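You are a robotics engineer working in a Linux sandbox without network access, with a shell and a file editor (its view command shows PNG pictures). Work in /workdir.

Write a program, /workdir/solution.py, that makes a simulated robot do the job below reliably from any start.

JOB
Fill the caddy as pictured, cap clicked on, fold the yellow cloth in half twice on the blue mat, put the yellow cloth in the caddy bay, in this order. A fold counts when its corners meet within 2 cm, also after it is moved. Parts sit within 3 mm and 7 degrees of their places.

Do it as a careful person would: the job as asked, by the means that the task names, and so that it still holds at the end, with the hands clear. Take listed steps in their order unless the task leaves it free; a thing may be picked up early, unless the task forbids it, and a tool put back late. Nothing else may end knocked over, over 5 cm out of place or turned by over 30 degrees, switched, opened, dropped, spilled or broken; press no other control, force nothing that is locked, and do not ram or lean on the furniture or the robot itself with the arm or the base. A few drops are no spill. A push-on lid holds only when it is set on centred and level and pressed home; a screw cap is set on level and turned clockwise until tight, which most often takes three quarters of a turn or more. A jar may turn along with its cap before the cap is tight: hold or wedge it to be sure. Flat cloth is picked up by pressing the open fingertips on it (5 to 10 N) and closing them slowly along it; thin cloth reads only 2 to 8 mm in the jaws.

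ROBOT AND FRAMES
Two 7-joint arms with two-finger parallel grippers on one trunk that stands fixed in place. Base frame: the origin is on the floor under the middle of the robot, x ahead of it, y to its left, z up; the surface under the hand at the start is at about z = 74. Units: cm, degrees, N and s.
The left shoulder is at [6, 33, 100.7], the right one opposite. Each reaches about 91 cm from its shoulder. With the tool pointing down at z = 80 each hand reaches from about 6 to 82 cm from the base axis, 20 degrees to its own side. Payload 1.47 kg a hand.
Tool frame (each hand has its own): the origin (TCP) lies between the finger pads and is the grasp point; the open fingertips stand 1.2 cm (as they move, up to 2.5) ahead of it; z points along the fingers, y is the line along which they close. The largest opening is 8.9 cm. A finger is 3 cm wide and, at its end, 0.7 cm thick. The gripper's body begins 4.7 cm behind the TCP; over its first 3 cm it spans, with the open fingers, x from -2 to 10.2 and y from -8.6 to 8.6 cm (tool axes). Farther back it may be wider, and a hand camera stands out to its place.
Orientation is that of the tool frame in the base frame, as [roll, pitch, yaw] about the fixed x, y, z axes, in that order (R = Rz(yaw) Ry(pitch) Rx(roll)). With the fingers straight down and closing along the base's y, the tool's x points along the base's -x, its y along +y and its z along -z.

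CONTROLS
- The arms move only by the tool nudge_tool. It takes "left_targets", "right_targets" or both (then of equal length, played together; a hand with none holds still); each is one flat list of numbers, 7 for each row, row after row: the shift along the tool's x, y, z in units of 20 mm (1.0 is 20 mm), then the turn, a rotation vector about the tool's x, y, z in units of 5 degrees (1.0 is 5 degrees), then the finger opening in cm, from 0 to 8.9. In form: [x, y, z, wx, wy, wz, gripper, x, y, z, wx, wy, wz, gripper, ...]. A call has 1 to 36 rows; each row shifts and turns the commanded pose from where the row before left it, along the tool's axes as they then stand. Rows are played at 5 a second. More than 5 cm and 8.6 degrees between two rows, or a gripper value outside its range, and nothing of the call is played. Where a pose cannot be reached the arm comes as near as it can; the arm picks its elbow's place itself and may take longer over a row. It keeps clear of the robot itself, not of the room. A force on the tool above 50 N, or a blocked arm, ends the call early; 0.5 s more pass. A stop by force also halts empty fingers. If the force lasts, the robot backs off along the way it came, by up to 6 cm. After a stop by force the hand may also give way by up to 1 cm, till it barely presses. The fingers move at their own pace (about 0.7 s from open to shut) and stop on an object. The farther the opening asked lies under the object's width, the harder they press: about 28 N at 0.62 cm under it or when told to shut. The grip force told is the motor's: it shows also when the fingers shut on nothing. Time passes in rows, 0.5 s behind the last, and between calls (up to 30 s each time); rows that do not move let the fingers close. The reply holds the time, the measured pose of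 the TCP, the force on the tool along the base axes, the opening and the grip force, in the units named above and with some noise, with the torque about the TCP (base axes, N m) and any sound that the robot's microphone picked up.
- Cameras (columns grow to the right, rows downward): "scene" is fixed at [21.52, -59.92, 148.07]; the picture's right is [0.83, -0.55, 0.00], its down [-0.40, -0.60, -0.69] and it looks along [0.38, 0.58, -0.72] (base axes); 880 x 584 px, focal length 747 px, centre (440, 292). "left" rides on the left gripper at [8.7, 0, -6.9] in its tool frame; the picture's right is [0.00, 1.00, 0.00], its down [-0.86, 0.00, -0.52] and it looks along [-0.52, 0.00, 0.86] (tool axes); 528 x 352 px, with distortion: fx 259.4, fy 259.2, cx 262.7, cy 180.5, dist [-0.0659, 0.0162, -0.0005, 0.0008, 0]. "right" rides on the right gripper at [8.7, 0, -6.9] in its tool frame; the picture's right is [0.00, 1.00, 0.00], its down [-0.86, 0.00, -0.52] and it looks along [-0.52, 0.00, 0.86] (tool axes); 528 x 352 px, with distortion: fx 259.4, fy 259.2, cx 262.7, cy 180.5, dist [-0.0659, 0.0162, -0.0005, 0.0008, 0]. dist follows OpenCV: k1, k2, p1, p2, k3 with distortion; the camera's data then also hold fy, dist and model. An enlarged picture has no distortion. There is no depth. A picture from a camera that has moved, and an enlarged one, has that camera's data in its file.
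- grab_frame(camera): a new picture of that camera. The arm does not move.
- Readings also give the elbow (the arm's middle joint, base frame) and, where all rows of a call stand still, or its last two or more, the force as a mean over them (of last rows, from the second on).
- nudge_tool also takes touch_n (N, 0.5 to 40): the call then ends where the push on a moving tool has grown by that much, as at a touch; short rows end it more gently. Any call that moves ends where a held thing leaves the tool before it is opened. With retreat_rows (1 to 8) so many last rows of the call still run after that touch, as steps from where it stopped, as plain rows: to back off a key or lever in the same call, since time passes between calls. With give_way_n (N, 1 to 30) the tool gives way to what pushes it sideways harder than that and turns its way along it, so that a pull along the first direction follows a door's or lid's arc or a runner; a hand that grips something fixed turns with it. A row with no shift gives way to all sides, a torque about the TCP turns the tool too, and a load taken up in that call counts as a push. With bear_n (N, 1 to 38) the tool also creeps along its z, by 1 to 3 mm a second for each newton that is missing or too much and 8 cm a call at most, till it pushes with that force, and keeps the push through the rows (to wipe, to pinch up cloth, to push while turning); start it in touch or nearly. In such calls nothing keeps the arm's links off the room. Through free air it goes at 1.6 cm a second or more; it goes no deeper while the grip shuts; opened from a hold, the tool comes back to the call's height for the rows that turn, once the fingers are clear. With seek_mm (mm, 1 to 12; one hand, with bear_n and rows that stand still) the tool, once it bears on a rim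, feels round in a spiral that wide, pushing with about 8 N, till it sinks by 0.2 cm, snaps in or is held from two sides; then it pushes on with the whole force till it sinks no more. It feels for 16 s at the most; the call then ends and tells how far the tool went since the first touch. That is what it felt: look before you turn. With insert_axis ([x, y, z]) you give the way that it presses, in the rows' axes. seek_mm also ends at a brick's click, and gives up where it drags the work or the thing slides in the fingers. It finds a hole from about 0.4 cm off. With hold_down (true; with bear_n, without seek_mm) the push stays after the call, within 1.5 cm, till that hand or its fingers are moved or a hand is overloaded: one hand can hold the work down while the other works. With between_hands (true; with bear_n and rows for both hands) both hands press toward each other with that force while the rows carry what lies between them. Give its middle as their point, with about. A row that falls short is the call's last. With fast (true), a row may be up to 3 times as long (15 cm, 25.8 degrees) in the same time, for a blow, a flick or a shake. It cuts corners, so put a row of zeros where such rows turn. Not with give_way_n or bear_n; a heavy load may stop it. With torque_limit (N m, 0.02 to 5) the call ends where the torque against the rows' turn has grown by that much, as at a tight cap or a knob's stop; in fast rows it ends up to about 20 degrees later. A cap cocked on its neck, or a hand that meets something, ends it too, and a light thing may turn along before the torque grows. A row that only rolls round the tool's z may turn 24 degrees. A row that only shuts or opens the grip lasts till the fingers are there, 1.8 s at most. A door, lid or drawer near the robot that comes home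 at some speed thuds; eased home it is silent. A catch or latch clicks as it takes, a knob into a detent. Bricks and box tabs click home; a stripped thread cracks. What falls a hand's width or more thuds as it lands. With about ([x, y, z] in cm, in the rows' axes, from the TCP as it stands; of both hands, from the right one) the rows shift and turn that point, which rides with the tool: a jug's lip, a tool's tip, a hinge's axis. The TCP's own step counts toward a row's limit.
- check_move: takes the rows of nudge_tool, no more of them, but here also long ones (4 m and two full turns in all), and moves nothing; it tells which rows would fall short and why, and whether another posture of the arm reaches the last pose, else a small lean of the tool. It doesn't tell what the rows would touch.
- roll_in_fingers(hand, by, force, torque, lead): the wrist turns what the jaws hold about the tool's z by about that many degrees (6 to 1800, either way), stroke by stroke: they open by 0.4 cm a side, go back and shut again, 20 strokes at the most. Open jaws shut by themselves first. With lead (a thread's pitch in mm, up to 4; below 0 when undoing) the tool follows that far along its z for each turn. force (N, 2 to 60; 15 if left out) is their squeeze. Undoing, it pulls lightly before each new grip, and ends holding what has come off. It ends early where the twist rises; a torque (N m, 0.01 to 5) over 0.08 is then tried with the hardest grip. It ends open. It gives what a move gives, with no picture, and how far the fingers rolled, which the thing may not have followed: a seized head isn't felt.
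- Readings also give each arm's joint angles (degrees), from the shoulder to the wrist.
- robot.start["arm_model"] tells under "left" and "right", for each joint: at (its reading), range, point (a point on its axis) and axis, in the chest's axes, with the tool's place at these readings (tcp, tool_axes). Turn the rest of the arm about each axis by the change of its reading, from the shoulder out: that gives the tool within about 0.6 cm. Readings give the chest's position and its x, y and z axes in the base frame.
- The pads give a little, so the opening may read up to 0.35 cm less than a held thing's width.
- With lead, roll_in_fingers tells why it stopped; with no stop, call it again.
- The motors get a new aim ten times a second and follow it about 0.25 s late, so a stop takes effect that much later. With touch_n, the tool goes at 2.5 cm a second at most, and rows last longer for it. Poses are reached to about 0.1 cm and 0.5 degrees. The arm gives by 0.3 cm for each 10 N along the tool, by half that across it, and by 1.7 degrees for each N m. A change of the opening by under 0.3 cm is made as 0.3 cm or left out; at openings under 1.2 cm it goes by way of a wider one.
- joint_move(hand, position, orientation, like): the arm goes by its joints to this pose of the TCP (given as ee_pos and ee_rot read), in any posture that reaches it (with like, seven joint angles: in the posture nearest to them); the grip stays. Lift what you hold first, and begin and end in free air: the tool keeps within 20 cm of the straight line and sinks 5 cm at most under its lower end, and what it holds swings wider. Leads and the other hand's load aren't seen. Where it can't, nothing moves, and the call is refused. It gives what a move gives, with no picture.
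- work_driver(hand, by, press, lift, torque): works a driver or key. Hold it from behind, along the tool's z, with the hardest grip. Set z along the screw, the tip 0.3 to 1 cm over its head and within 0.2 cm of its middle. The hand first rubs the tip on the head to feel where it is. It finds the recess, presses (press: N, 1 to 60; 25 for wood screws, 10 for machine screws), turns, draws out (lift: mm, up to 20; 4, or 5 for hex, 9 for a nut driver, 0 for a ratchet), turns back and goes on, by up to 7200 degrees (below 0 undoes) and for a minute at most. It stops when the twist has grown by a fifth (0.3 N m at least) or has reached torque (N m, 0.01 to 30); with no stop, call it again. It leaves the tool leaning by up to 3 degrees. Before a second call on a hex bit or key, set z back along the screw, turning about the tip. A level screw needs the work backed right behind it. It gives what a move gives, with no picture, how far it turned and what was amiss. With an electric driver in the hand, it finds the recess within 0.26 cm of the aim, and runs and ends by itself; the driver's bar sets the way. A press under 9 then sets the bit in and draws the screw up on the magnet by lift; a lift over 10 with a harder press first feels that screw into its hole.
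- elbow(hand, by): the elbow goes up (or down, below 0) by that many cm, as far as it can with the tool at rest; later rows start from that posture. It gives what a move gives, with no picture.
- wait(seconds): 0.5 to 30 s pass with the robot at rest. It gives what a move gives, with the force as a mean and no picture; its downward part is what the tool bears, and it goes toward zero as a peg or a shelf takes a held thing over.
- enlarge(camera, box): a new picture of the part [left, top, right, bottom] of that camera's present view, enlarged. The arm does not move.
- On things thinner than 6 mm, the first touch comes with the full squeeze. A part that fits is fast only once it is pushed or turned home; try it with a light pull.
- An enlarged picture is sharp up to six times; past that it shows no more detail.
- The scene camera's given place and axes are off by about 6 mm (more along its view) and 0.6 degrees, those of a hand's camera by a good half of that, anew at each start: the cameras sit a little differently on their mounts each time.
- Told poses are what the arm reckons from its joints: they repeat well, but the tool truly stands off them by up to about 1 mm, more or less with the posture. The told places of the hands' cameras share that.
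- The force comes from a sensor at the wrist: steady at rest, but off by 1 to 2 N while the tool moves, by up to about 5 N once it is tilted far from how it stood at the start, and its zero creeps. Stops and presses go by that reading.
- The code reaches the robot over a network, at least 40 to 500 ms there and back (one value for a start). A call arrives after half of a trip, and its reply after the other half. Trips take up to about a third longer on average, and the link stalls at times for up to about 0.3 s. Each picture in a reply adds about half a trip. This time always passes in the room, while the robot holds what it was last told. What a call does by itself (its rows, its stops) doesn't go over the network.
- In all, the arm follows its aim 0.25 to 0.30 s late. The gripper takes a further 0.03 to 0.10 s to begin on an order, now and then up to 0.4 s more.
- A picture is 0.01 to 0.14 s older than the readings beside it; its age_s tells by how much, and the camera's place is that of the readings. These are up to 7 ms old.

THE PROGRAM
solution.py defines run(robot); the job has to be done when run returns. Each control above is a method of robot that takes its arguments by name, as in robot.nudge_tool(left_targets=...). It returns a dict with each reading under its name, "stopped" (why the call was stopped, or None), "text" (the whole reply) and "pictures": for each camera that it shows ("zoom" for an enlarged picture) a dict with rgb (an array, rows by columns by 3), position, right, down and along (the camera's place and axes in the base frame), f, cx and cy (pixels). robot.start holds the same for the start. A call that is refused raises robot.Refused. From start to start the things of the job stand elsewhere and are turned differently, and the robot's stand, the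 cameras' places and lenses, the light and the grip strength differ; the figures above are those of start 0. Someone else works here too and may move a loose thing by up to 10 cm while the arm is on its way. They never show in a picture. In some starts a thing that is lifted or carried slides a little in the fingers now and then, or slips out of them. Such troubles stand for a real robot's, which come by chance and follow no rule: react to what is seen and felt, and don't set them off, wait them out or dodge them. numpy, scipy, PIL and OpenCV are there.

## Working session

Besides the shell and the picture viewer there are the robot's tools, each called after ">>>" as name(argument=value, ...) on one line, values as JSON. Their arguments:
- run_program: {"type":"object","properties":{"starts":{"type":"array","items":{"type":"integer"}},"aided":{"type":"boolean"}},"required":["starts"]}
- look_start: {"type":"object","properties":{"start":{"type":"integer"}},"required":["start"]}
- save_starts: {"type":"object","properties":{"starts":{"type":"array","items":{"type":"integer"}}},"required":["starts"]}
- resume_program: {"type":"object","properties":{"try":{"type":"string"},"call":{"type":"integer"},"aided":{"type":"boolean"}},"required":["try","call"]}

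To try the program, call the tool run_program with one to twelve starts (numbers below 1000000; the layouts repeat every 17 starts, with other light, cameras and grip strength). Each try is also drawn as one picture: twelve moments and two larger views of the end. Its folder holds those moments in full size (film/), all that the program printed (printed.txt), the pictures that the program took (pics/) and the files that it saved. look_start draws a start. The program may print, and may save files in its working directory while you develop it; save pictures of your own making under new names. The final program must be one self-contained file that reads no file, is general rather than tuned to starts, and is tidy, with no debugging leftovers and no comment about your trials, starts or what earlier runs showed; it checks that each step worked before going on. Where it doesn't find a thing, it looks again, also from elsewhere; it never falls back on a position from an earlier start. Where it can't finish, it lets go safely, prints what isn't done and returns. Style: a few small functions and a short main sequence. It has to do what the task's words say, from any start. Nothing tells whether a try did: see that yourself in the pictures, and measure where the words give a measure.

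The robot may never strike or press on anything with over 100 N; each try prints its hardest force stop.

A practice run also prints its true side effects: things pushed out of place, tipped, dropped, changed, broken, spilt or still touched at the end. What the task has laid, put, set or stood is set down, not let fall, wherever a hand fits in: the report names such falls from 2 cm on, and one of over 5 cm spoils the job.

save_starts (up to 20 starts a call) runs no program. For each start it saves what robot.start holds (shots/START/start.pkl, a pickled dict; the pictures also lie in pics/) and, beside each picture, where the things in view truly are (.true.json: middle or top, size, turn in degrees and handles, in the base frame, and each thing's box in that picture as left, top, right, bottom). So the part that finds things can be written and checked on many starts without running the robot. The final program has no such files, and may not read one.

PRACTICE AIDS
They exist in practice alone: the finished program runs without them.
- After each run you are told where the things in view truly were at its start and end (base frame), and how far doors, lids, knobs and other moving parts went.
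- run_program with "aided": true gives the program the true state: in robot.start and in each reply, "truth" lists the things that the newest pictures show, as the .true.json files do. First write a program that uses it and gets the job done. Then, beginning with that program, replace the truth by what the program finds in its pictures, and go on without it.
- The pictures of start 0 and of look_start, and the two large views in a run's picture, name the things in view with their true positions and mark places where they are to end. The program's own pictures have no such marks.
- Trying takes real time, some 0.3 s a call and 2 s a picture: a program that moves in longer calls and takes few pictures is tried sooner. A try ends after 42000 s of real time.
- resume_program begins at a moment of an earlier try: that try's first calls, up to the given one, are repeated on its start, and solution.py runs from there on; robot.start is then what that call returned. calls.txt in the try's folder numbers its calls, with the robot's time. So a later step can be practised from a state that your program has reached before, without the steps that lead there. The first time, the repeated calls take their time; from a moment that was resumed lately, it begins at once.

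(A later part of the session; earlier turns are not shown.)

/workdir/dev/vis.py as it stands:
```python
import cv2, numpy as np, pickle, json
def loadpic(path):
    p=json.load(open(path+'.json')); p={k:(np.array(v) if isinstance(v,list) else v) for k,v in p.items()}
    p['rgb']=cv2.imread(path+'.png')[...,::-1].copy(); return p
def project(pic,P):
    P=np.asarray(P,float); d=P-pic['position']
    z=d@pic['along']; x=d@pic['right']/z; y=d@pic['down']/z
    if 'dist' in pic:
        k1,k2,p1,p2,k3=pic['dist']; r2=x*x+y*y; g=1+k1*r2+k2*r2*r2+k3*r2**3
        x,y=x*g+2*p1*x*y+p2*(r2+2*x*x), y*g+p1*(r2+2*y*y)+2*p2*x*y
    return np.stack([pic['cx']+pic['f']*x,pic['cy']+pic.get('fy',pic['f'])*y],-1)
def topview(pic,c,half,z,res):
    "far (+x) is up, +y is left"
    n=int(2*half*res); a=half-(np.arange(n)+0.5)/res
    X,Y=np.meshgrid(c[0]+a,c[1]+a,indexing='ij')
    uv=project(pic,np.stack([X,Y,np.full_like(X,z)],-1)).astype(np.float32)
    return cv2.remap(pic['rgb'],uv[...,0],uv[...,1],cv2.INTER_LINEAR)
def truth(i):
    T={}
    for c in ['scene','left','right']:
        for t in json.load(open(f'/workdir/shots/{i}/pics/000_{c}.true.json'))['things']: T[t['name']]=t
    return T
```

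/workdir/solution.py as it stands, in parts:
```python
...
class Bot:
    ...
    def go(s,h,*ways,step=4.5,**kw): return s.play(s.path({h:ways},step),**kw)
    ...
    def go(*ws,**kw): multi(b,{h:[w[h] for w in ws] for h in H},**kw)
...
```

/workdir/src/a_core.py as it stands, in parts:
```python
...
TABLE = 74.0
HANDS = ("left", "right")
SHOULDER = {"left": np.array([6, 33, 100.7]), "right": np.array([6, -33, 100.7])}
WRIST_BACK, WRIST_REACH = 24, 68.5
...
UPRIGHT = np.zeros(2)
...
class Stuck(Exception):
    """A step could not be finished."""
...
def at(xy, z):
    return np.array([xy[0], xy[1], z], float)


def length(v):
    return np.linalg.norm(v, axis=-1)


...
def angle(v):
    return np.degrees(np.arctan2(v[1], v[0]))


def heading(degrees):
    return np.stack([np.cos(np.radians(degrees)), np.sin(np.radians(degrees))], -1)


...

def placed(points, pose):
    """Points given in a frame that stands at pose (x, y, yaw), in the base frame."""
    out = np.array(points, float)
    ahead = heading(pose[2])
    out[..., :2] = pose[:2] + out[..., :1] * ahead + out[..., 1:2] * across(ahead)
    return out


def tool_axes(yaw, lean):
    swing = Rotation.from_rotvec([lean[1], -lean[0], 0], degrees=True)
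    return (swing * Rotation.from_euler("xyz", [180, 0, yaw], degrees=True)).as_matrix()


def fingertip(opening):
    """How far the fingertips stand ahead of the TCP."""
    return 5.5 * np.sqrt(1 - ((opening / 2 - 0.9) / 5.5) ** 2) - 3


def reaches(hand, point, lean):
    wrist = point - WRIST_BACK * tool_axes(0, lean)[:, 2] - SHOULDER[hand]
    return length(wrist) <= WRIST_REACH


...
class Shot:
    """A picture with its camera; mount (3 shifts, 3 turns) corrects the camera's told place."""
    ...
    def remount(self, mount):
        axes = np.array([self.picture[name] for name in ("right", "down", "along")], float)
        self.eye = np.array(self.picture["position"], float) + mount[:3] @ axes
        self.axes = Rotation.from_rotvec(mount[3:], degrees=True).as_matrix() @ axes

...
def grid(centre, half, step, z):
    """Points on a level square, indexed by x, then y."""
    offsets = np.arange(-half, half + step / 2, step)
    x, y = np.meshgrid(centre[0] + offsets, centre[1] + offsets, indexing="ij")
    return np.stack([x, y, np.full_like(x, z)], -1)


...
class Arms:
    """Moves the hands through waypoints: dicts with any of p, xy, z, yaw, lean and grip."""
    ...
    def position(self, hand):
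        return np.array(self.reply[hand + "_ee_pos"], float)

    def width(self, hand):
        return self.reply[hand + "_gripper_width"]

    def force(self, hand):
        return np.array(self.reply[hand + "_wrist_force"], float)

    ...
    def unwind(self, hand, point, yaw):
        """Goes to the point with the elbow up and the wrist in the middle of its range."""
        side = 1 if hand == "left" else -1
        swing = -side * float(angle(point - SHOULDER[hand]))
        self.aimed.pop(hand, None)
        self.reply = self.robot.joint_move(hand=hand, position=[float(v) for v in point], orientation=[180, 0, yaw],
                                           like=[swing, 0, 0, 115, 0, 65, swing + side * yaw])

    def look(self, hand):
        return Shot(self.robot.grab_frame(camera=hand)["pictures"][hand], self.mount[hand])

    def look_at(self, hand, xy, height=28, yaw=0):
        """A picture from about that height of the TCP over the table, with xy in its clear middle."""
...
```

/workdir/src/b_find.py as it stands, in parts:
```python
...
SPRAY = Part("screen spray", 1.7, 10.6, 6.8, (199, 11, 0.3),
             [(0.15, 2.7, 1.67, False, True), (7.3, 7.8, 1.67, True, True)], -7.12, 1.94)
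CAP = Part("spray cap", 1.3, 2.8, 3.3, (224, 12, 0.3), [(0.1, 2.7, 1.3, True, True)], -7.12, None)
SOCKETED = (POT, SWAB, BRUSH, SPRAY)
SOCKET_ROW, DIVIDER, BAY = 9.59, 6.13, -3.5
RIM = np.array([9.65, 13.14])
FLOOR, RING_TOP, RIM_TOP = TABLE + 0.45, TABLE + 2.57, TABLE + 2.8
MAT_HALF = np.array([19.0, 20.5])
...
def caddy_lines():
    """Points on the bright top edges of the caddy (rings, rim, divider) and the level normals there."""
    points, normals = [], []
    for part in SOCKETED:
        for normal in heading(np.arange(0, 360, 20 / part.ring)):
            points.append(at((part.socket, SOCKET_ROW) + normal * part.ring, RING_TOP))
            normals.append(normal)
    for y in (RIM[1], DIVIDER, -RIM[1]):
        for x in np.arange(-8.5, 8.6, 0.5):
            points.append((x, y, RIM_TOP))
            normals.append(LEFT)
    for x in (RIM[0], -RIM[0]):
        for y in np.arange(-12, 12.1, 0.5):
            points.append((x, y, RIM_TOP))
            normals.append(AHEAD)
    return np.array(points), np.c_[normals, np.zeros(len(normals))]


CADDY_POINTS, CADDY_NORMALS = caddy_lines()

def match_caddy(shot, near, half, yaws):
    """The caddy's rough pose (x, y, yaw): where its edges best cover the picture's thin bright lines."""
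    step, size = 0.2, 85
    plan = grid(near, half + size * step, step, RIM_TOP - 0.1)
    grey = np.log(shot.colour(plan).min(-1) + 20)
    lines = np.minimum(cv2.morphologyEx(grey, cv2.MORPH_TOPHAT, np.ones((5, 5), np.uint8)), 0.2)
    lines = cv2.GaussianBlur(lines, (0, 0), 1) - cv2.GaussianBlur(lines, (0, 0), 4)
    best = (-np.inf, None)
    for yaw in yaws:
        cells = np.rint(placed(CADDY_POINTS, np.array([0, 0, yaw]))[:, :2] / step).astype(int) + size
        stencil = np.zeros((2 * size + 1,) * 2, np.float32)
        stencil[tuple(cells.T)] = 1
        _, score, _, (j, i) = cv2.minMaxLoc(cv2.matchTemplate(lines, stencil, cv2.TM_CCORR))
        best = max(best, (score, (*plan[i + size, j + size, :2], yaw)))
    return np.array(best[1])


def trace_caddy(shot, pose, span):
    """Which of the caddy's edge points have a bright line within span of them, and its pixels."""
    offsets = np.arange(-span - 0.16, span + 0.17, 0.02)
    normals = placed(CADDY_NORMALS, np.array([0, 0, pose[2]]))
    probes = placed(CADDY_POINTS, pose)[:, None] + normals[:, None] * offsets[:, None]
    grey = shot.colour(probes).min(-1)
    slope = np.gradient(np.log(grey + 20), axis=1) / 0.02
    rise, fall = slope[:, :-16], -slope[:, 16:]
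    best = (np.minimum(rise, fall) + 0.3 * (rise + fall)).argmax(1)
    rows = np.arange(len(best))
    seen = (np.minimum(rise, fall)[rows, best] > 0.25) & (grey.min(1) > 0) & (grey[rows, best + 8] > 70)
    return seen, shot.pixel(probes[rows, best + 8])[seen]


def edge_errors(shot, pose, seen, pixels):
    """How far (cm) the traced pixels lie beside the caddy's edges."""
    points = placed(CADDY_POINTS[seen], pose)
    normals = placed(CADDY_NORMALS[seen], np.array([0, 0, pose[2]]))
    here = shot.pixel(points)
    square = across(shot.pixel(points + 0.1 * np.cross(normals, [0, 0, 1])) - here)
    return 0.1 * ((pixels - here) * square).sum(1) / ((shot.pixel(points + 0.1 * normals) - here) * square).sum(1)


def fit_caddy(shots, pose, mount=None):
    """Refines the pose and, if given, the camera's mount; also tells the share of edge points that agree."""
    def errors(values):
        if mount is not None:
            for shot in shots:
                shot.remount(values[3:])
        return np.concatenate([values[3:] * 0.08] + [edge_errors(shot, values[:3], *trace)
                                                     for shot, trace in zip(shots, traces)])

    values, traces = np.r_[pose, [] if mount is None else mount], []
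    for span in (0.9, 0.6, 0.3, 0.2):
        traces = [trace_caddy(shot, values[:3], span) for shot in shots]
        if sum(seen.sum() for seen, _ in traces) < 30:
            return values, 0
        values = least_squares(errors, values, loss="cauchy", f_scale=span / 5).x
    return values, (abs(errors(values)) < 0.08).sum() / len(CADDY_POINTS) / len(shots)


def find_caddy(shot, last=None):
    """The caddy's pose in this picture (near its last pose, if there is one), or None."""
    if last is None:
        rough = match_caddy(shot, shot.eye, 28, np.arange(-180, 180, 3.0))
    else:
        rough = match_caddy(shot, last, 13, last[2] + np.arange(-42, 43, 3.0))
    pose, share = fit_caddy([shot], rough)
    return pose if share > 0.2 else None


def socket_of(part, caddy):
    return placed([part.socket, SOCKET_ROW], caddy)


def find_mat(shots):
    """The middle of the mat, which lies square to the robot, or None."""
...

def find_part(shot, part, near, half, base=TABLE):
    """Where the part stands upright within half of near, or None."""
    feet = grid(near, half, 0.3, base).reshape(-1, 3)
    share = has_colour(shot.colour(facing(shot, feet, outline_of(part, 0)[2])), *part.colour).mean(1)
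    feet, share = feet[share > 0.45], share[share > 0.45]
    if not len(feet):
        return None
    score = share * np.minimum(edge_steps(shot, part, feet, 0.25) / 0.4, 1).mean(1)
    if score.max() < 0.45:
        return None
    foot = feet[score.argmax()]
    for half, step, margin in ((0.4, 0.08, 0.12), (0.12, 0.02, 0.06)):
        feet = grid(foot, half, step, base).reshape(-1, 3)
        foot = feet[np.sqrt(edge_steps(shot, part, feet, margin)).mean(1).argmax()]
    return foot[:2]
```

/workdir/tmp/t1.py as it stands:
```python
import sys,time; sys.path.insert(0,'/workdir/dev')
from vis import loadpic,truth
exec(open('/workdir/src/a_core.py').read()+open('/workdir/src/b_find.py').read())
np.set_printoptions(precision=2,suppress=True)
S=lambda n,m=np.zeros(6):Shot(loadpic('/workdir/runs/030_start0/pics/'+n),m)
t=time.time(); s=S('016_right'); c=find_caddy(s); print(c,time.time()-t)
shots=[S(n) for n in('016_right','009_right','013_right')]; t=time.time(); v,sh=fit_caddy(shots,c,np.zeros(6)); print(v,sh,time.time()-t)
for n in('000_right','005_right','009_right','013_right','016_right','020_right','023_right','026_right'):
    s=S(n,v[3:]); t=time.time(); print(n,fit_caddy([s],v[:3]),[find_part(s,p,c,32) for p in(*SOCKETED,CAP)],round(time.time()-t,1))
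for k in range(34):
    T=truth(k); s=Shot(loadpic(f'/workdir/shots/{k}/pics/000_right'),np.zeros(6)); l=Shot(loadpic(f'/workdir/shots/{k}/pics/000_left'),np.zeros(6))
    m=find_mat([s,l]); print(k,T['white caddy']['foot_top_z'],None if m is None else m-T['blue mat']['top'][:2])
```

```bash
cd /workdir/src; grep -ho '"caddy bay", "top": \[[^]]*\]' ../shots/*/pics/000_right.true.json | awk -F, '{print $4}' | sort | uniq -c
python3 - <<'EOF'
s=open('b_find.py').read()
s=s.replace("FLOOR, RING_TOP, RIM_TOP = TABLE + 0.45, TABLE + 2.57, TABLE + 2.8","FLOOR, RING_TOP, RIM_TOP = TABLE + 0.35, TABLE + 2.36, TABLE + 2.6")
s=s.replace('''def match_caddy(shot''','''def on_caddy(points, pose):
    """Caddy points in the base frame; pose is x, y, yaw and two slopes, for it may rest on the mat's edge."""
    points = np.array(points, float)
    points[..., 2] += (points[..., :2] @ pose[3:] + abs(pose[3:]) @ RIM) / 100
    return placed(points, pose[:3])


def match_caddy(shot''')
s=s.replace("placed(points, pose[:3])\n\n\ndef match","placed(points, pose)\n\n\ndef match")
s=s.replace("rough pose (x, y, yaw)","rough pose").replace("(*plan[i + size, j + size, :2], yaw)","(*plan[i + size, j + size, :2], yaw, 0, 0)").replace("RIM_TOP - 0.1)","RIM_TOP)")
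s=s.replace("probes = placed(CADDY_POINTS, pose)","probes = on_caddy(CADDY_POINTS, pose)").replace("points = placed(CADDY_POINTS[seen], pose)","points = on_caddy(CADDY_POINTS[seen], pose)")
s=s.replace("shot.remount(values[3:])","shot.remount(values[5:])").replace("edge_errors(shot, values[:3]","edge_errors(shot, values[:5]").replace("trace_caddy(shot, values[:3]","trace_caddy(shot, values[:5]")
s=s.replace("np.concatenate([values[3:] * 0.08] + [edge_errors(shot, values[:5], *trace)\n                                                     for shot, trace in zip(shots, traces)])",
"np.concatenate([(values[3:5] - pose[3:]) * 0.1, values[5:] * 0.08]\n                              + [edge_errors(shot, values[:5], *trace) for shot, trace in zip(shots, traces)])")
s=s.replace("""np.arange(-42, 43, 3.0))
""","""np.arange(-42, 43, 3.0))
        rough[3:] = last[3:]
""")
s=s.replace("return placed([part.socket, SOCKET_ROW], caddy)","return on_caddy([part.socket, SOCKET_ROW, FLOOR], caddy)")
s=s.replace("def find_part(shot, part, near, half, base=TABLE):\n    \"\"\"Where the part stands upright within half of near, or None.\"\"\"\n    feet = grid(near, half, 0.3, base).reshape(-1, 3)\n",
"def find_part(shot, part, feet):\n    \"\"\"At which of these places the part stands upright (refined), or None.\"\"\"\n    feet = feet.reshape(-1, 3)\n")
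s=s.replace("feet = grid(foot, half, step, base)","feet = grid(foot, half, step, foot[2])").replace("    return foot[:2]\n","    return foot\n")
open('b_find.py','w').write(s)
EOF
cat > c_fill.py <<'EOF'


# ---------------------------------------------------------------- filling the caddy

CARRY = TABLE + 19
Grasp = namedtuple("Grasp", "yaw lean")


class Bench:
    """What is known of the things on the table."""

    def __init__(self, arms):
        self.arms, self.caddy, self.loose, self.seated = arms, None, {}, []
        self.mat = self._find_mat()
        self._calibrate()

    def _find_mat(self):
        shots = [Shot(self.arms.robot.start["pictures"][hand], np.zeros(6)) for hand in HANDS]
        self.arms.unwind("left", at((42, 38), 104), 0)
        self.arms.unwind("right", at((48, -20), 104), 0)
        for xy in ((58, 15), (45, 15), (68, 10)):
            if find_mat(shots) is None:
                shots.append(self.arms.look_at("left", np.array(xy), 34))
        self.arms.go("left", dict(p=at((42, 38), 104), lean=UPRIGHT))
        if find_mat(shots) is None:
            raise Stuck("the mat was not found")
        return find_mat(shots)

    def _calibrate(self):
        """Finds the caddy and, from three sides of it, how the right camera truly sits."""
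        for _ in range(3):
            self.survey()
            middle = on_caddy([0, 4, RIM_TOP], self.caddy)[:2]
            shots = [self.arms.look_at("right", middle, 22, yaw) for yaw in (-70, 15, 100)]
            rough = find_caddy(shots[-1], self.caddy)
            if rough is not None:
                values, share = fit_caddy(shots, rough, np.zeros(6))
                print("CAL", values, share)
                if share > 0.55:
                    self.caddy, self.arms.mount["right"] = values[:5], values[5:]
                    return
        raise Stuck("the caddy could not be measured")

    def table_top(self, near, half):
        """Places near this one where a loose part may stand."""
        feet = grid(near, half, 0.3, TABLE).reshape(-1, 3)
        on_mat = (abs(feet[:, :2] - self.mat) < MAT_HALF).all(1)
        feet[on_mat, 2] += 0.1
        leaflet = (feet[:, 0] > self.mat[0] + 19) & (feet[:, 1] > self.mat[1] - 23)
        return feet[(feet[:, 0] > self.mat[0] - 21.5) & ~leaflet]

    def survey(self, wanted=None):
        """Looks over the table from one place after another till the caddy and the wanted part are seen."""
        for x, y, yaw in ((-3, -22, 0), (8, -27, 20), (-8, -30, -60), (-5, -12, 70), (10, -12, 0), (-8, -45, 20)):
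            shot = self.arms.look_at("right", np.array([self.mat[0] + x, y]), 31, yaw)
            caddy = find_caddy(shot, self.caddy)
            if caddy is not None:
                self.caddy = caddy
            if self.caddy is None:
                continue
            feet = self.table_top(self.caddy, 42)
            found = {part.name: find_part(shot, part, feet) for part in (*SOCKETED, CAP) if part not in self.seated}
            print("SURVEY", caddy, {k: v for k, v in found.items()})
            self.loose.update({name: foot for name, foot in found.items() if foot is not None})
            if wanted is None or found[wanted.name] is not None:
                return
        raise Stuck(f"the {wanted.name if wanted else 'caddy'} was not found")

    def obstacles(self, but=None):
        """Points on what stands about, carried on downward, since the hand comes from above."""
        feet = [(part, socket_of(part, self.caddy)) for part in self.seated if part is not CAP]
        feet += [(part, self.loose[part.name]) for part in (*SOCKETED, CAP) if part.name in self.loose]
        tops = [foot + at(n * part.radius, part.height) for part, foot in feet if part is not but
                for n in heading(np.arange(0, 360, 30))]
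        tops += list(on_caddy(CADDY_POINTS[CADDY_POINTS[:, 2] == RIM_TOP], self.caddy))
        tops += [at(self.mat + (20 + 0.35 * z, y), TABLE + z) for y in range(-24, 25, 2) for z in range(2, 27, 2)]
        return np.concatenate([np.array(tops) - (0, 0, drop) for drop in (0, 1.5, 3, 4.5, 6)])


def clearance(points, position, grasp, opening):
    """The least distance from the hand to the points."""
    local = (points - position) @ tool_axes(*grasp)
    local[:, 1] = abs(local[:, 1])
    pad, tip = opening / 2, fingertip(opening)
    boxes = np.array([[(-1.5, pad, tip - 1.5), (1.5, pad + 0.8, tip)],
                      [(-1.5, pad, tip - 3.8), (1.5, pad + 1.5, tip - 1.5)],
                      [(-1.9, 0, -4.7), (1.9, pad + 3.6, tip - 3.8)],
                      [(-2.2, 0, -9), (10.5, max(pad + 4.2, 6.5), -4.7)],
                      [(-7, 0, -30), (11, 7, -9)]])
    return min(length(np.maximum(np.maximum(low - local, local - high), 0)).min() for low, high in boxes)


def roomiest_grasp(points, position, tilt, opening):
    """The grasp with this tilt that is in reach and has the most room, with a score for it."""
    outward = angle(position - SHOULDER["right"])
    best = (-np.inf, None)
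    for turn in range(-130, 131, 10):
        grasp = Grasp(outward + turn, heading(outward + turn) * tilt)
        wrist = position - WRIST_BACK * tool_axes(*grasp)[:, 2] - SHOULDER["right"]
        if reaches("right", at(position, CARRY), grasp.lean) and length(wrist[:2]) > 20:
            room = min(clearance(points, position, grasp, opening), 1.5)
            best = max(best, (room - abs(turn - 30) / 500 - tilt / 100, grasp), key=lambda pair: pair[0])
    return best


def plan_grasps(bench, part):
    """How to hold the part where it stands and where it goes; the tilt is the same, so it stays upright."""
    points = bench.obstacles(but=part)
    start, goal = bench.loose[part.name] + (0, 0, part.hold), seat_of(part, bench.caddy) + (0, 0, part.hold)
    beside = bench.obstacles(but=SPRAY if part is CAP else part)
    beside = beside[length(beside[:, :2] - start[:2]) > part.radius + 0.1]
    plans = [(roomiest_grasp(points, start, tilt, 2 * part.radius + 1.8),
              roomiest_grasp(beside, goal, tilt, 2 * part.radius + 0.7)) for tilt in range(0, 36, 5)]
    pick, place = max(plans, key=lambda plan: min(plan[0][0], plan[1][0]))
    print("PLAN", part.name, pick, place)
    if pick[1] is None or place[1] is None:
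        raise Stuck(f"the {part.name} is out of reach")
    return pick[1], place[1]


def seat_of(part, caddy):
    """Where the part's foot belongs."""
    return socket_of(part, caddy) + (0, 0, 8.3 if part is CAP else 0)


def pick_part(bench, part, grasp):
    """Takes the part and lifts it; returns the TCP's height over its foot, or None if it is not in the hand."""
    arms, foot = bench.arms, bench.loose[part.name]
    hover = part.height + 4.3
    arms.go("right", dict(p=at(foot, CARRY), **grasp._asdict(), grip=2 * part.radius + 1.8))
    arms.go("right", dict(p=foot + (0, 0, max(hover, 9))))
    foot = find_part(arms.look("right"), part, bench.table_top(foot, 2.4))
    print("PICK", part.name, foot, truth(arms, part.name))
    if foot is not None:
        arms.go("right", dict(xy=foot[:2]), dict(z=foot[2] + hover - 1))
        if arms.go("right", dict(p=foot + (0, 0, part.hold)), step=1.5, touch_n=4):
            arms.go("right", dict(p=foot + (0, 0, part.hold)), dict(grip=2 * part.radius - 1))
            hold = arms.position("right")[2] - foot[2]
            print("  held", arms.width("right"), arms.position("right") - foot, arms.force("right"))
            if holds(arms, part) and arms.go("right", dict(z=CARRY), step=3) and holds(arms, part):
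                del bench.loose[part.name]
                return hold
    print("  pick failed", arms.reply["stopped"])
    arms.go("right", dict(grip=2 * part.radius + 1.8), dict(z=CARRY))
    return None


def holds(arms, part):
    return abs(arms.width("right") - 2 * part.radius + 0.2) < 0.45


def lower_into_seat(bench, part, grasp, hold):
    """Brings the held part over its seat and down; True if it went in."""
    arms = bench.arms
    arms.go("right", dict(p=at(seat_of(part, bench.caddy), CARRY), **grasp._asdict()), step=3.5)
    caddy = find_caddy(arms.look("right"), bench.caddy)
    print("OVER", caddy, truth(arms, "white caddy"), truth(arms, part.name), arms.position("right"))
    if caddy is None or not holds(arms, part):
        return False
    moved, bench.caddy = length(seat_of(part, caddy) - seat_of(part, bench.caddy)), caddy
    if moved > 1:
        return False
    goal = seat_of(part, caddy) + (0, 0, hold)
    arms.go("right", dict(xy=goal[:2]), dict(p=goal + (0, 0, 3.6)), step=3)
    arms.go("right", dict(p=goal + (0, 0, 3.0)), step=1, touch_n=4)
    arms.go("right", dict(p=goal - (0, 0, 0.5)), step=0.6, touch_n=6)
    print("  down", arms.position("right") - goal, arms.force("right"), arms.reply["stopped"])
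    if part is CAP:
        return True
    if arms.position("right")[2] > goal[2] + 1.2:
        down = [float(v) for v in -tool_axes(*grasp)[2]]
        arms.go("right", {}, {}, bear_n=8, seek_mm=5, insert_axis=down)
        print("  seek", arms.position("right") - goal, arms.reply["text"][-300:])
    return arms.position("right")[2] < goal[2] + 1.2 and holds(arms, part)


def press_cap(arms):
    for _ in range(3):
        arms.go("right", dict(z=arms.position("right")[2] - 1.6), step=0.25, touch_n=40)
        print("  press", arms.position("right"), arms.force("right"), arms.reply["text"])
        if "click" in arms.reply["text"]:
            return


def put_in_caddy(bench, part):
    arms = bench.arms
    for _ in range(5):
        bench.survey(part)
        pick, place = plan_grasps(bench, part)
        hold = pick_part(bench, part, pick)
        if hold is None:
            continue
        for _ in range(3):
            if lower_into_seat(bench, part, place, hold) or not holds(arms, part):
                break
            arms.go("right", dict(z=CARRY), step=3)
        if part is CAP:
            press_cap(arms)
        arms.go("right", dict(z=arms.position("right")[2] + 0.05), dict(grip=2 * part.radius + 0.7), {}, dict(z=CARRY + 2), step=3)
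        seat = seat_of(part, bench.caddy)
        foot = find_part(arms.look("right"), part, grid(seat, 0.9, 0.3, seat[2]))
        print("SEATED", part.name, None if foot is None else foot - seat, seat, truth(arms, part.name), arms.reply["time"])
        bench.seated.append(part)
        return
    raise Stuck(f"the {part.name} is not in its place")
EOF
cat > ../dev/dbg.py <<'EOF'

import builtins, time
np.set_printoptions(precision=2, suppress=True, linewidth=250, legacy='1.25')
def print(*a,**k):
    with open('log.txt','a') as f: builtins.print(*a,file=f,**k)
_TRUTH={}
def _spy(robot):
    class R:
        start=robot.start; Refused=robot.Refused
        def __getattr__(s,n):
            def f(**k):
                r=getattr(robot,n)(**k)
                for t in r.get('truth') or []: _TRUTH[t['name']]=t
                if r.get('stopped') and 'as much as was asked' not in r['stopped']: print('   !!',r['time'],r['stopped'])
                return r
            return f
    for t in robot.start.get('truth') or []: _TRUTH[t['name']]=t
    return R()
def truth(arms,name):
    t=_TRUTH.get(name)
    if t: return [t.get('centre') or t.get('top'),t.get('yaw'),t.get('tilt')]
EOF
cat > ../dev/m1.py <<'EOF'
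def run(robot):
    arms=Arms(_spy(robot)); bench=Bench(arms); print('MAT',bench.mat,truth(arms,'blue mat'),truth(arms,'white caddy'))
    for part in (*SOCKETED,CAP): put_in_caddy(bench,part)
    arms.look_at('right',bench.caddy[:2],26,0)
EOF
cat > ../dev/b.sh <<'EOF'
#!/bin/bash
cd /workdir; cat src/[a-y]_*.py dev/dbg.py dev/$1 > solution.py; python3 -m py_compile solution.py
EOF
chmod +x ../dev/b.sh; ../dev/b.sh m1.py; cd ..; sed -i 's/np.zeros(6)); print(v,sh/np.zeros(6)); print(v,sh/; s/v\[3:\]/v[5:]/; s/v\[:3\]/v[:5]/; s/find_part(s,p,c,32)/find_part(s,p,grid(c,32,0.3,74))/; s/range(34)/range(0)/' tmp/t1.py; python3 tmp/t1.py
```

```text
     16  74.4]
     12  74.5]
      6  74.6]
[55.48 -9.65  7.57  0.79  0.98] 0.41826915740966797
[55.75 -9.89  7.66  0.07  0.5   0.19 -0.3  -0.03  0.05 -0.11 -0.02] 0.8052208835341365 0.44750118255615234
000_right (array([55.72, -9.86,  7.63,  0.29,  0.78]), np.float64(0.891566265060241)) [array([ 38.72, -13.19,  74.  ]), array([ 66.52, -30.03,  74.  ]), None, array([ 50.04, -31.95,  74.  ]), array([ 43.8 , -30.17,  74.  ])] 1.6
005_right (array([55.74, -9.87,  7.67, -0.06,  0.55]), np.float64(0.7379518072289156)) [array([ 38.62, -13.21,  74.  ]), None, array([ 41.52, -20.87,  74.  ]), None, array([ 43.8 , -30.13,  74.  ])] 1.5
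009_right (array([55.75, -9.89,  7.66,  0.04,  0.58]), np.float64(0.9006024096385542)) [None, array([ 66.6 , -30.01,  74.  ]), None, array([ 50.02, -31.81,  74.  ]), array([ 43.78, -30.23,  74.  ])] 1.4
013_right (array([55.77, -9.89,  7.73, -0.28,  0.37]), np.float64(0.7198795180722891)) [None, None, None, None, array([70.84, -5.55, 74.  ])] 1.4
016_right (array([55.75, -9.89,  7.68,  0.07,  0.48]), np.float64(0.7921686746987951)) [array([ 38.74, -13.19,  74.  ]), array([ 28.66, -35.33,  74.  ]), array([ 41.5 , -20.93,  74.  ]), None, array([ 43.78, -30.29,  74.  ])] 1.2
020_right (array([55.66, -9.93,  7.74, -0.01,  0.43]), np.float64(0.2319277108433735)) [array([ 38.64, -13.27,  74.  ]), None, array([ 41.52, -21.01,  74.  ]), array([ 49.9 , -31.95,  74.  ]), None] 1.2
023_right (array([55.66, -9.88,  7.67,  0.09,  0.48]), np.float64(0.1686746987951807)) [array([ 38.6 , -13.17,  74.  ]), None, array([ 41.4 , -20.91,  74.  ]), array([ 49.96, -31.93,  74.  ]), array([ 43.74, -30.19,  74.  ])] 1.1
026_right (array([55.66, -9.86,  7.69, -0.04,  0.34]), np.float64(0.40963855421686746)) [array([ 38.66, -13.21,  74.  ]), None, array([ 41.44, -20.89,  74.  ]), array([ 49.96, -31.79,  74.  ]), array([ 43.72, -30.19,  74.  ])] 1.1
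```

```bash
cd /workdir; sed -i 's/TABLE + 0.35, TABLE + 2.36/TABLE + 0.4, TABLE + 2.36/' src/b_find.py; dev/b.sh m1.py
```

```text
(no output)
```

>>> run_program(starts=[0,2,3,8,11,16], aided=true)

```text
start 0: the program ran to its end; ended at 189 s after 108 calls; force stops 0; side effects: none; picture: runs/031_start0/film.png
truly, at the start (base frame, cm): white caddy middle [55.7, -9.9, 75.4], turned 7.0 degrees; screen spray middle [49.9, -32.0, 79.3], turned -61.0 degrees; dust brush middle [41.4, -20.9, 78.4], turned -99.0 degrees; swab tube middle [66.6, -30.2, 78.0], turned 61.0 degrees; cleaning putty pot middle [38.6, -13.2, 76.1], turned -60.0 degrees; spray cap middle [43.7, -30.2, 75.4], turned -171.0 degrees; yellow cloth middle [59.8, 38.2, 75.8], its own corners [[63.3, 43.2, 74.1], [55.2, 40.1, 74.1], [53.0, 28.9, 74.2], [70.9, 39.2, 74.1]], 27% lying open; blue mat top [55.2, 13.5, 74.1], turned -90.0 degrees; caddy bay top [56.1, -13.3, 74.5], turned 7.0 degrees; white charging lead middle [47.6, -41.5, 74.2]; wide white plug middle [59.0, -38.8, 74.4], turned -90.0 degrees
truly, at the end (base frame, cm): white caddy middle [55.6, -9.9, 75.4], turned 8.0 degrees; screen spray middle [47.1, -1.4, 79.8], turned -78.0 degrees; dust brush middle [51.7, -0.8, 79.0], turned -142.0 degrees; swab tube middle [55.5, -0.2, 78.6], turned 42.0 degrees; cleaning putty pot middle [60.8, 0.4, 76.6], turned -66.0 degrees; spray cap middle [47.1, -1.4, 84.2], turned -174.0 degrees; yellow cloth middle [59.8, 38.2, 75.8], its own corners [[63.3, 43.2, 74.1], [55.2, 40.1, 74.1], [53.0, 28.9, 74.2], [70.9, 39.2, 74.1]], 27% lying open; blue mat top [55.2, 13.5, 74.1], turned -90.0 degrees; caddy bay top [56.1, -13.4, 74.5], turned 8.0 degrees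; caddy leaflet middle [85.3, 2.3, 87.3], turned -90.0 degrees; wide white plug middle [59.0, -38.8, 74.4], turned -90.0 degrees; white charging lead middle [47.6, -41.5, 74.2]; blue cased phone middle [73.2, -40.1, 78.9], turned -90.0 degrees; slim white plug middle [59.0, -44.2, 74.4], turned -90.0 degrees

start 2: the program crashed; ended at 137 s after 75 calls; force stops 0; side effects: none; picture: runs/031_start2/film.png
truly, at the start (base frame, cm): white caddy middle [71.5, -26.7, 75.3], turned 90.0 degrees; screen spray middle [50.6, -35.0, 79.3], turned 127.0 degrees; dust brush middle [51.7, -14.4, 78.4], turned -119.0 degrees; swab tube middle [51.9, -19.1, 78.0], turned 110.0 degrees; cleaning putty pot middle [46.2, -15.1, 76.1], turned -90.0 degrees; spray cap middle [52.1, -25.4, 75.4], turned -150.0 degrees; yellow cloth middle [62.4, 31.7, 75.7], its own corners [[65.4, 38.8, 74.5], [58.8, 32.9, 74.1], [58.2, 20.0, 74.2], [72.8, 32.6, 74.1]], 25% lying open; blue mat top [60.2, 8.5, 74.1], turned -90.0 degrees; caddy bay top [75.0, -26.7, 74.4], turned 90.0 degrees; wide white plug middle [64.0, -43.8, 74.4], turned -90.0 degrees; white charging lead middle [52.6, -46.5, 74.2]; slim white plug middle [64.0, -49.2, 74.4], turned -90.0 degrees; blue cased phone middle [78.2, -45.1, 78.9], turned -90.0 degrees; wide black plug middle [64.0, -54.8, 74.4], turned -90.0 degrees; black charging lead middle [52.6, -57.5, 74.2]; red cased phone middle [78.2, -55.5, 78.9], turned -90.0 degrees
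truly, at the end (base frame, cm): white caddy middle [71.4, -26.8, 75.3], turned 90.0 degrees; screen spray middle [50.6, -35.0, 79.3], turned 127.0 degrees; dust brush middle [51.7, -14.4, 78.4], turned -119.0 degrees; swab tube middle [61.9, -25.6, 78.4], turned 151.0 degrees; cleaning putty pot middle [61.8, -20.2, 76.5], turned -51.0 degrees; spray cap middle [52.1, -25.4, 75.4], turned -150.0 degrees; yellow cloth middle [62.4, 31.7, 75.7], its own corners [[65.4, 38.8, 74.5], [58.8, 32.9, 74.1], [58.2, 20.0, 74.2], [72.8, 32.6, 74.1]], 25% lying open; blue mat top [60.2, 8.5, 74.1], turned -90.0 degrees; caddy bay top [74.9, -26.8, 74.4], turned 90.0 degrees; marker pen middle [24.0, 58.6, 86.9], turned 5.0 degrees; wide white plug middle [64.0, -43.8, 74.4], turned -90.0 degrees; white charging lead middle [52.6, -46.5, 74.2]; slim white plug middle [64.0, -49.2, 74.4], turned -90.0 degrees; desk fan speed dial middle [20.8, 72.2, 90.7], turned to 0.0 degrees (shut 0.0, open 120.0); blue cased phone middle [78.2, -45.1, 78.9], turned -90.0 degrees; desk fan vanes middle [21.3, 75.0, 112.5], turned to 0.0 degrees (shut 0.0, open 180.0)
truly, parts that move: desk fan speed dial turns from 0 (shut) to 120 (open) degrees: 0 at the start, 0 to 0 on the way, 0 at the end; desk fan vanes turns from 0 (shut) to 180 (open) degrees: 0 at the start, 0 to 0 on the way, 0 at the end
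Traceback (most recent call last):
  File "solution.py", line 636, in run
    for part in (*SOCKETED,CAP): put_in_caddy(bench,part)
                                 ~~~~~~~~~~~~^^^^^^^^^^^^
  File "solution.py", line 612, in put_in_caddy
    raise Stuck(f"the {part.name} is not in its place")
<run_path>.Stuck: the dust brush is not in its place

start 3: the program ran to its end; ended at 172 s after 96 calls; force stops 0; side effects: none; picture: runs/031_start3/film.png
truly, at the start (base frame, cm): white caddy middle [47.9, -19.4, 75.3], turned -88.0 degrees; screen spray middle [35.5, -35.0, 79.3], turned -30.0 degrees; dust brush middle [31.2, -22.0, 78.4], turned -90.0 degrees; swab tube middle [29.4, -14.8, 78.0], turned -55.0 degrees; cleaning putty pot middle [28.9, -27.8, 76.1], turned -117.0 degrees; spray cap middle [43.3, -35.9, 75.4], turned 68.0 degrees; yellow cloth middle [48.3, 37.9, 75.4], its own corners [[53.7, 42.8, 74.1], [44.8, 40.5, 74.1], [37.4, 30.2, 74.2], [58.9, 34.9, 74.1]], 29% lying open; blue mat top [45.2, 13.5, 74.1], turned -90.0 degrees; caddy bay top [44.4, -19.5, 74.4], turned -88.0 degrees; wide white plug middle [49.0, -38.8, 74.4], turned -90.0 degrees; white charging lead middle [37.6, -41.5, 74.2]; blue cased phone middle [63.2, -40.1, 78.9], turned -90.0 degrees; slim white plug middle [49.0, -44.2, 74.4], turned -90.0 degrees; caddy leaflet middle [74.9, 12.5, 87.3], turned -91.0 degrees; wide black plug middle [49.0, -49.8, 74.4], turned -90.0 degrees; black charging lead middle [37.6, -52.5, 74.2]
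truly, at the end (base frame, cm): white caddy middle [48.0, -19.3, 75.3], turned -87.0 degrees; screen spray middle [57.3, -11.8, 79.7], turned 27.0 degrees; dust brush middle [57.5, -16.2, 78.8], turned 175.0 degrees; swab tube middle [57.6, -20.2, 78.4], turned -39.0 degrees; cleaning putty pot middle [57.9, -25.4, 76.5], turned -152.0 degrees; spray cap middle [57.3, -11.8, 84.0], turned 116.0 degrees; yellow cloth middle [48.3, 37.9, 75.4], its own corners [[53.7, 42.8, 74.1], [44.8, 40.5, 74.1], [37.4, 30.2, 74.2], [58.9, 34.9, 74.1]], 29% lying open; blue mat top [45.2, 13.5, 74.1], turned -90.0 degrees; caddy bay top [44.5, -19.5, 74.4], turned -87.0 degrees; wide white plug middle [49.0, -38.8, 74.4], turned -90.0 degrees; blue cased phone middle [63.2, -40.1, 78.9], turned -90.0 degrees; white charging lead middle [37.6, -41.5, 74.2]; slim white plug middle [49.0, -44.2, 74.4], turned -90.0 degrees; wide black plug middle [49.0, -49.8, 74.4], turned -90.0 degrees; red cased phone middle [63.2, -50.5, 78.9], turned -90.0 degrees; black charging lead middle [37.6, -52.5, 74.2]

start 8: the program crashed; ended at 181 s after 108 calls; force stops 0; side effects: none; picture: runs/031_start8/film.png
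truly, at the start (base frame, cm): white caddy middle [74.5, -17.4, 75.4], turned -172.0 degrees; screen spray middle [60.0, -42.5, 79.3], turned 134.0 degrees; dust brush middle [56.6, -29.3, 78.4], turned -128.0 degrees; swab tube middle [53.4, -40.6, 78.0], turned -23.0 degrees; cleaning putty pot middle [58.9, -19.3, 76.1], turned -179.0 degrees; spray cap middle [83.0, -37.7, 75.4], turned 76.0 degrees; yellow cloth middle [74.4, 23.8, 75.7], its own corners [[79.6, 29.6, 74.7], [70.9, 26.5, 74.1], [64.3, 13.8, 74.2], [85.1, 21.1, 74.2]], 29% lying open; blue mat top [70.2, 3.5, 74.1], turned -90.0 degrees; caddy bay top [74.0, -13.9, 74.6], turned -172.0 degrees; white charging lead middle [62.6, -51.5, 74.2]; wide white plug middle [74.0, -48.8, 74.4], turned -90.0 degrees
truly, at the end (base frame, cm): white caddy middle [73.7, -17.3, 75.4], turned -171.0 degrees; screen spray middle [82.3, -25.7, 79.8], turned 120.0 degrees; dust brush middle [77.8, -26.4, 78.9], turned -150.0 degrees; swab tube middle [74.0, -27.0, 78.4], turned -18.0 degrees; cleaning putty pot middle [68.8, -27.9, 76.5], turned 177.0 degrees; spray cap middle [83.0, -37.7, 75.4], turned 76.0 degrees; yellow cloth middle [74.4, 23.8, 75.7], its own corners [[79.6, 29.6, 74.7], [70.9, 26.5, 74.1], [64.3, 13.8, 74.2], [85.1, 21.1, 74.2]], 29% lying open; blue mat top [70.2, 3.5, 74.1], turned -90.0 degrees; caddy bay top [73.1, -13.8, 74.6], turned -171.0 degrees; white charging lead middle [62.6, -51.5, 74.2]; wide white plug middle [74.0, -48.8, 74.4], turned -90.0 degrees
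Traceback (most recent call last):
  File "solution.py", line 636, in run
    for part in (*SOCKETED,CAP): put_in_caddy(bench,part)
                                 ~~~~~~~~~~~~^^^^^^^^^^^^
  File "solution.py", line 612, in put_in_caddy
    raise Stuck(f"the {part.name} is not in its place")
<run_path>.Stuck: the spray cap is not in its place

start 11: the program crashed; ended at 64 s after 27 calls; force stops 0; side effects: none; picture: runs/031_start11/film.png
truly, at the start (base frame, cm): white caddy middle [74.7, -28.3, 75.3], turned -90.0 degrees; screen spray middle [62.8, -43.4, 79.3], turned -25.0 degrees; dust brush middle [56.2, -32.0, 78.4], turned -90.0 degrees; swab tube middle [53.4, -27.6, 78.0], turned 25.0 degrees; cleaning putty pot middle [55.0, -21.2, 76.1], turned -150.0 degrees; spray cap middle [55.0, -37.2, 75.4], turned -67.0 degrees; yellow cloth middle [73.0, 25.7, 75.7], its own corners [[73.8, 33.2, 74.1], [68.7, 26.3, 74.1], [68.9, 14.8, 74.2], [82.0, 29.2, 74.1]], 26% lying open; blue mat top [70.2, 3.5, 74.1], turned -90.0 degrees; caddy bay top [71.2, -28.3, 74.4], turned -90.0 degrees; white charging lead middle [62.6, -51.5, 74.2]; wide white plug middle [74.0, -48.8, 74.4], turned -90.0 degrees; marker pen middle [34.0, 53.6, 86.9], turned 5.0 degrees; slim white plug middle [74.0, -54.2, 74.4], turned -90.0 degrees
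truly, at the end (base frame, cm): white caddy middle [74.7, -28.3, 75.3], turned -90.0 degrees; screen spray middle [62.8, -43.4, 79.3], turned -25.0 degrees; dust brush middle [56.2, -32.0, 78.4], turned -90.0 degrees; swab tube middle [53.4, -27.6, 78.0], turned 25.0 degrees; cleaning putty pot middle [55.0, -21.2, 76.1], turned -150.0 degrees; spray cap middle [55.0, -37.2, 75.4], turned -67.0 degrees; yellow cloth middle [73.0, 25.7, 75.7], its own corners [[73.8, 33.2, 74.1], [68.7, 26.3, 74.1], [68.9, 14.8, 74.2], [82.0, 29.2, 74.1]], 26% lying open; blue mat top [70.2, 3.5, 74.1], turned -90.0 degrees; caddy bay top [71.2, -28.3, 74.4], turned -90.0 degrees; wide white plug middle [74.0, -48.8, 74.4], turned -90.0 degrees; white charging lead middle [62.6, -51.5, 74.2]; blue cased phone middle [88.2, -50.1, 78.9], turned -90.0 degrees; slim white plug middle [74.0, -54.2, 74.4], turned -90.0 degrees; wide black plug middle [74.0, -59.8, 74.4], turned -90.0 degrees; red cased phone middle [88.2, -60.5, 78.9], turned -90.0 degrees; black charging lead middle [62.6, -62.5, 74.2]
solution.py:317: RuntimeWarning: invalid value encountered in divide
  return 0.1 * ((pixels - here) * square).sum(1) / ((shot.pixel(points + 0.1 * normals) - here) * square).sum(1)
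Traceback (most recent call last):
  File "solution.py", line 635, in run
    arms=Arms(_spy(robot)); bench=Bench(arms); print('MAT',bench.mat,truth(arms,'blue mat'),truth(arms,'white caddy'))
                                  ~~~~~^^^^^^
  File "solution.py", line 422, in __init__
    self._calibrate()
    ~~~~~~~~~~~~~~~^^
  File "solution.py", line 449, in _calibrate
    raise Stuck("the caddy could not be measured")
<run_path>.Stuck: the caddy could not be measured

start 16: the program ran to its end; ended at 159 s after 96 calls; force stops 0; side effects: none; picture: runs/031_start16/film.png
truly, at the start (base frame, cm): white caddy middle [67.2, -6.1, 75.4], turned -1.0 degrees; screen spray middle [49.5, -29.3, 79.3], turned -112.0 degrees; dust brush middle [43.5, -14.9, 78.4], turned -113.0 degrees; swab tube middle [49.6, -15.7, 78.0], turned 63.0 degrees; cleaning putty pot middle [47.7, -4.4, 76.1], turned -67.0 degrees; spray cap middle [64.8, -27.1, 75.4], turned 135.0 degrees; yellow cloth middle [61.5, 50.0, 75.7], its own corners [[63.6, 56.7, 74.1], [58.1, 50.5, 74.1], [56.8, 38.8, 74.3], [72.3, 53.2, 74.1]], 26% lying open; blue mat top [60.2, 18.5, 74.1], turned -90.0 degrees; caddy bay top [67.1, -9.6, 74.5], turned -1.0 degrees; white charging lead middle [52.6, -36.5, 74.2]; caddy leaflet middle [89.8, 16.5, 87.3], turned -90.0 degrees; wide white plug middle [64.0, -33.8, 74.4], turned -90.0 degrees; slim white plug middle [64.0, -39.2, 74.4], turned -90.0 degrees; black charging lead middle [52.6, -47.5, 74.2]
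truly, at the end (base frame, cm): white caddy middle [67.1, -6.0, 75.4], turned -1.0 degrees; screen spray middle [60.1, 3.6, 79.9], turned -142.0 degrees; dust brush middle [64.7, 3.6, 79.0], turned -167.0 degrees; swab tube middle [68.5, 3.6, 78.6], turned 52.0 degrees; cleaning putty pot middle [73.9, 3.5, 76.7], turned -42.0 degrees; spray cap middle [60.1, 3.6, 84.2], turned 127.0 degrees; yellow cloth middle [61.5, 50.0, 75.7], its own corners [[63.6, 56.7, 74.1], [58.1, 50.5, 74.1], [56.8, 38.8, 74.3], [72.3, 53.2, 74.1]], 26% lying open; blue mat top [60.2, 18.5, 74.1], turned -90.0 degrees; caddy bay top [67.1, -9.5, 74.5], turned -1.0 degrees; wide white plug middle [64.0, -33.8, 74.4], turned -90.0 degrees; caddy leaflet middle [89.8, 16.5, 87.3], turned -90.0 degrees; blue cased phone middle [78.2, -35.1, 78.9], turned -90.0 degrees; marker pen middle [24.0, 68.6, 86.9], turned 5.0 degrees; white charging lead middle [52.6, -36.5, 74.2]; slim white plug middle [64.0, -39.2, 74.4], turned -90.0 degrees
```

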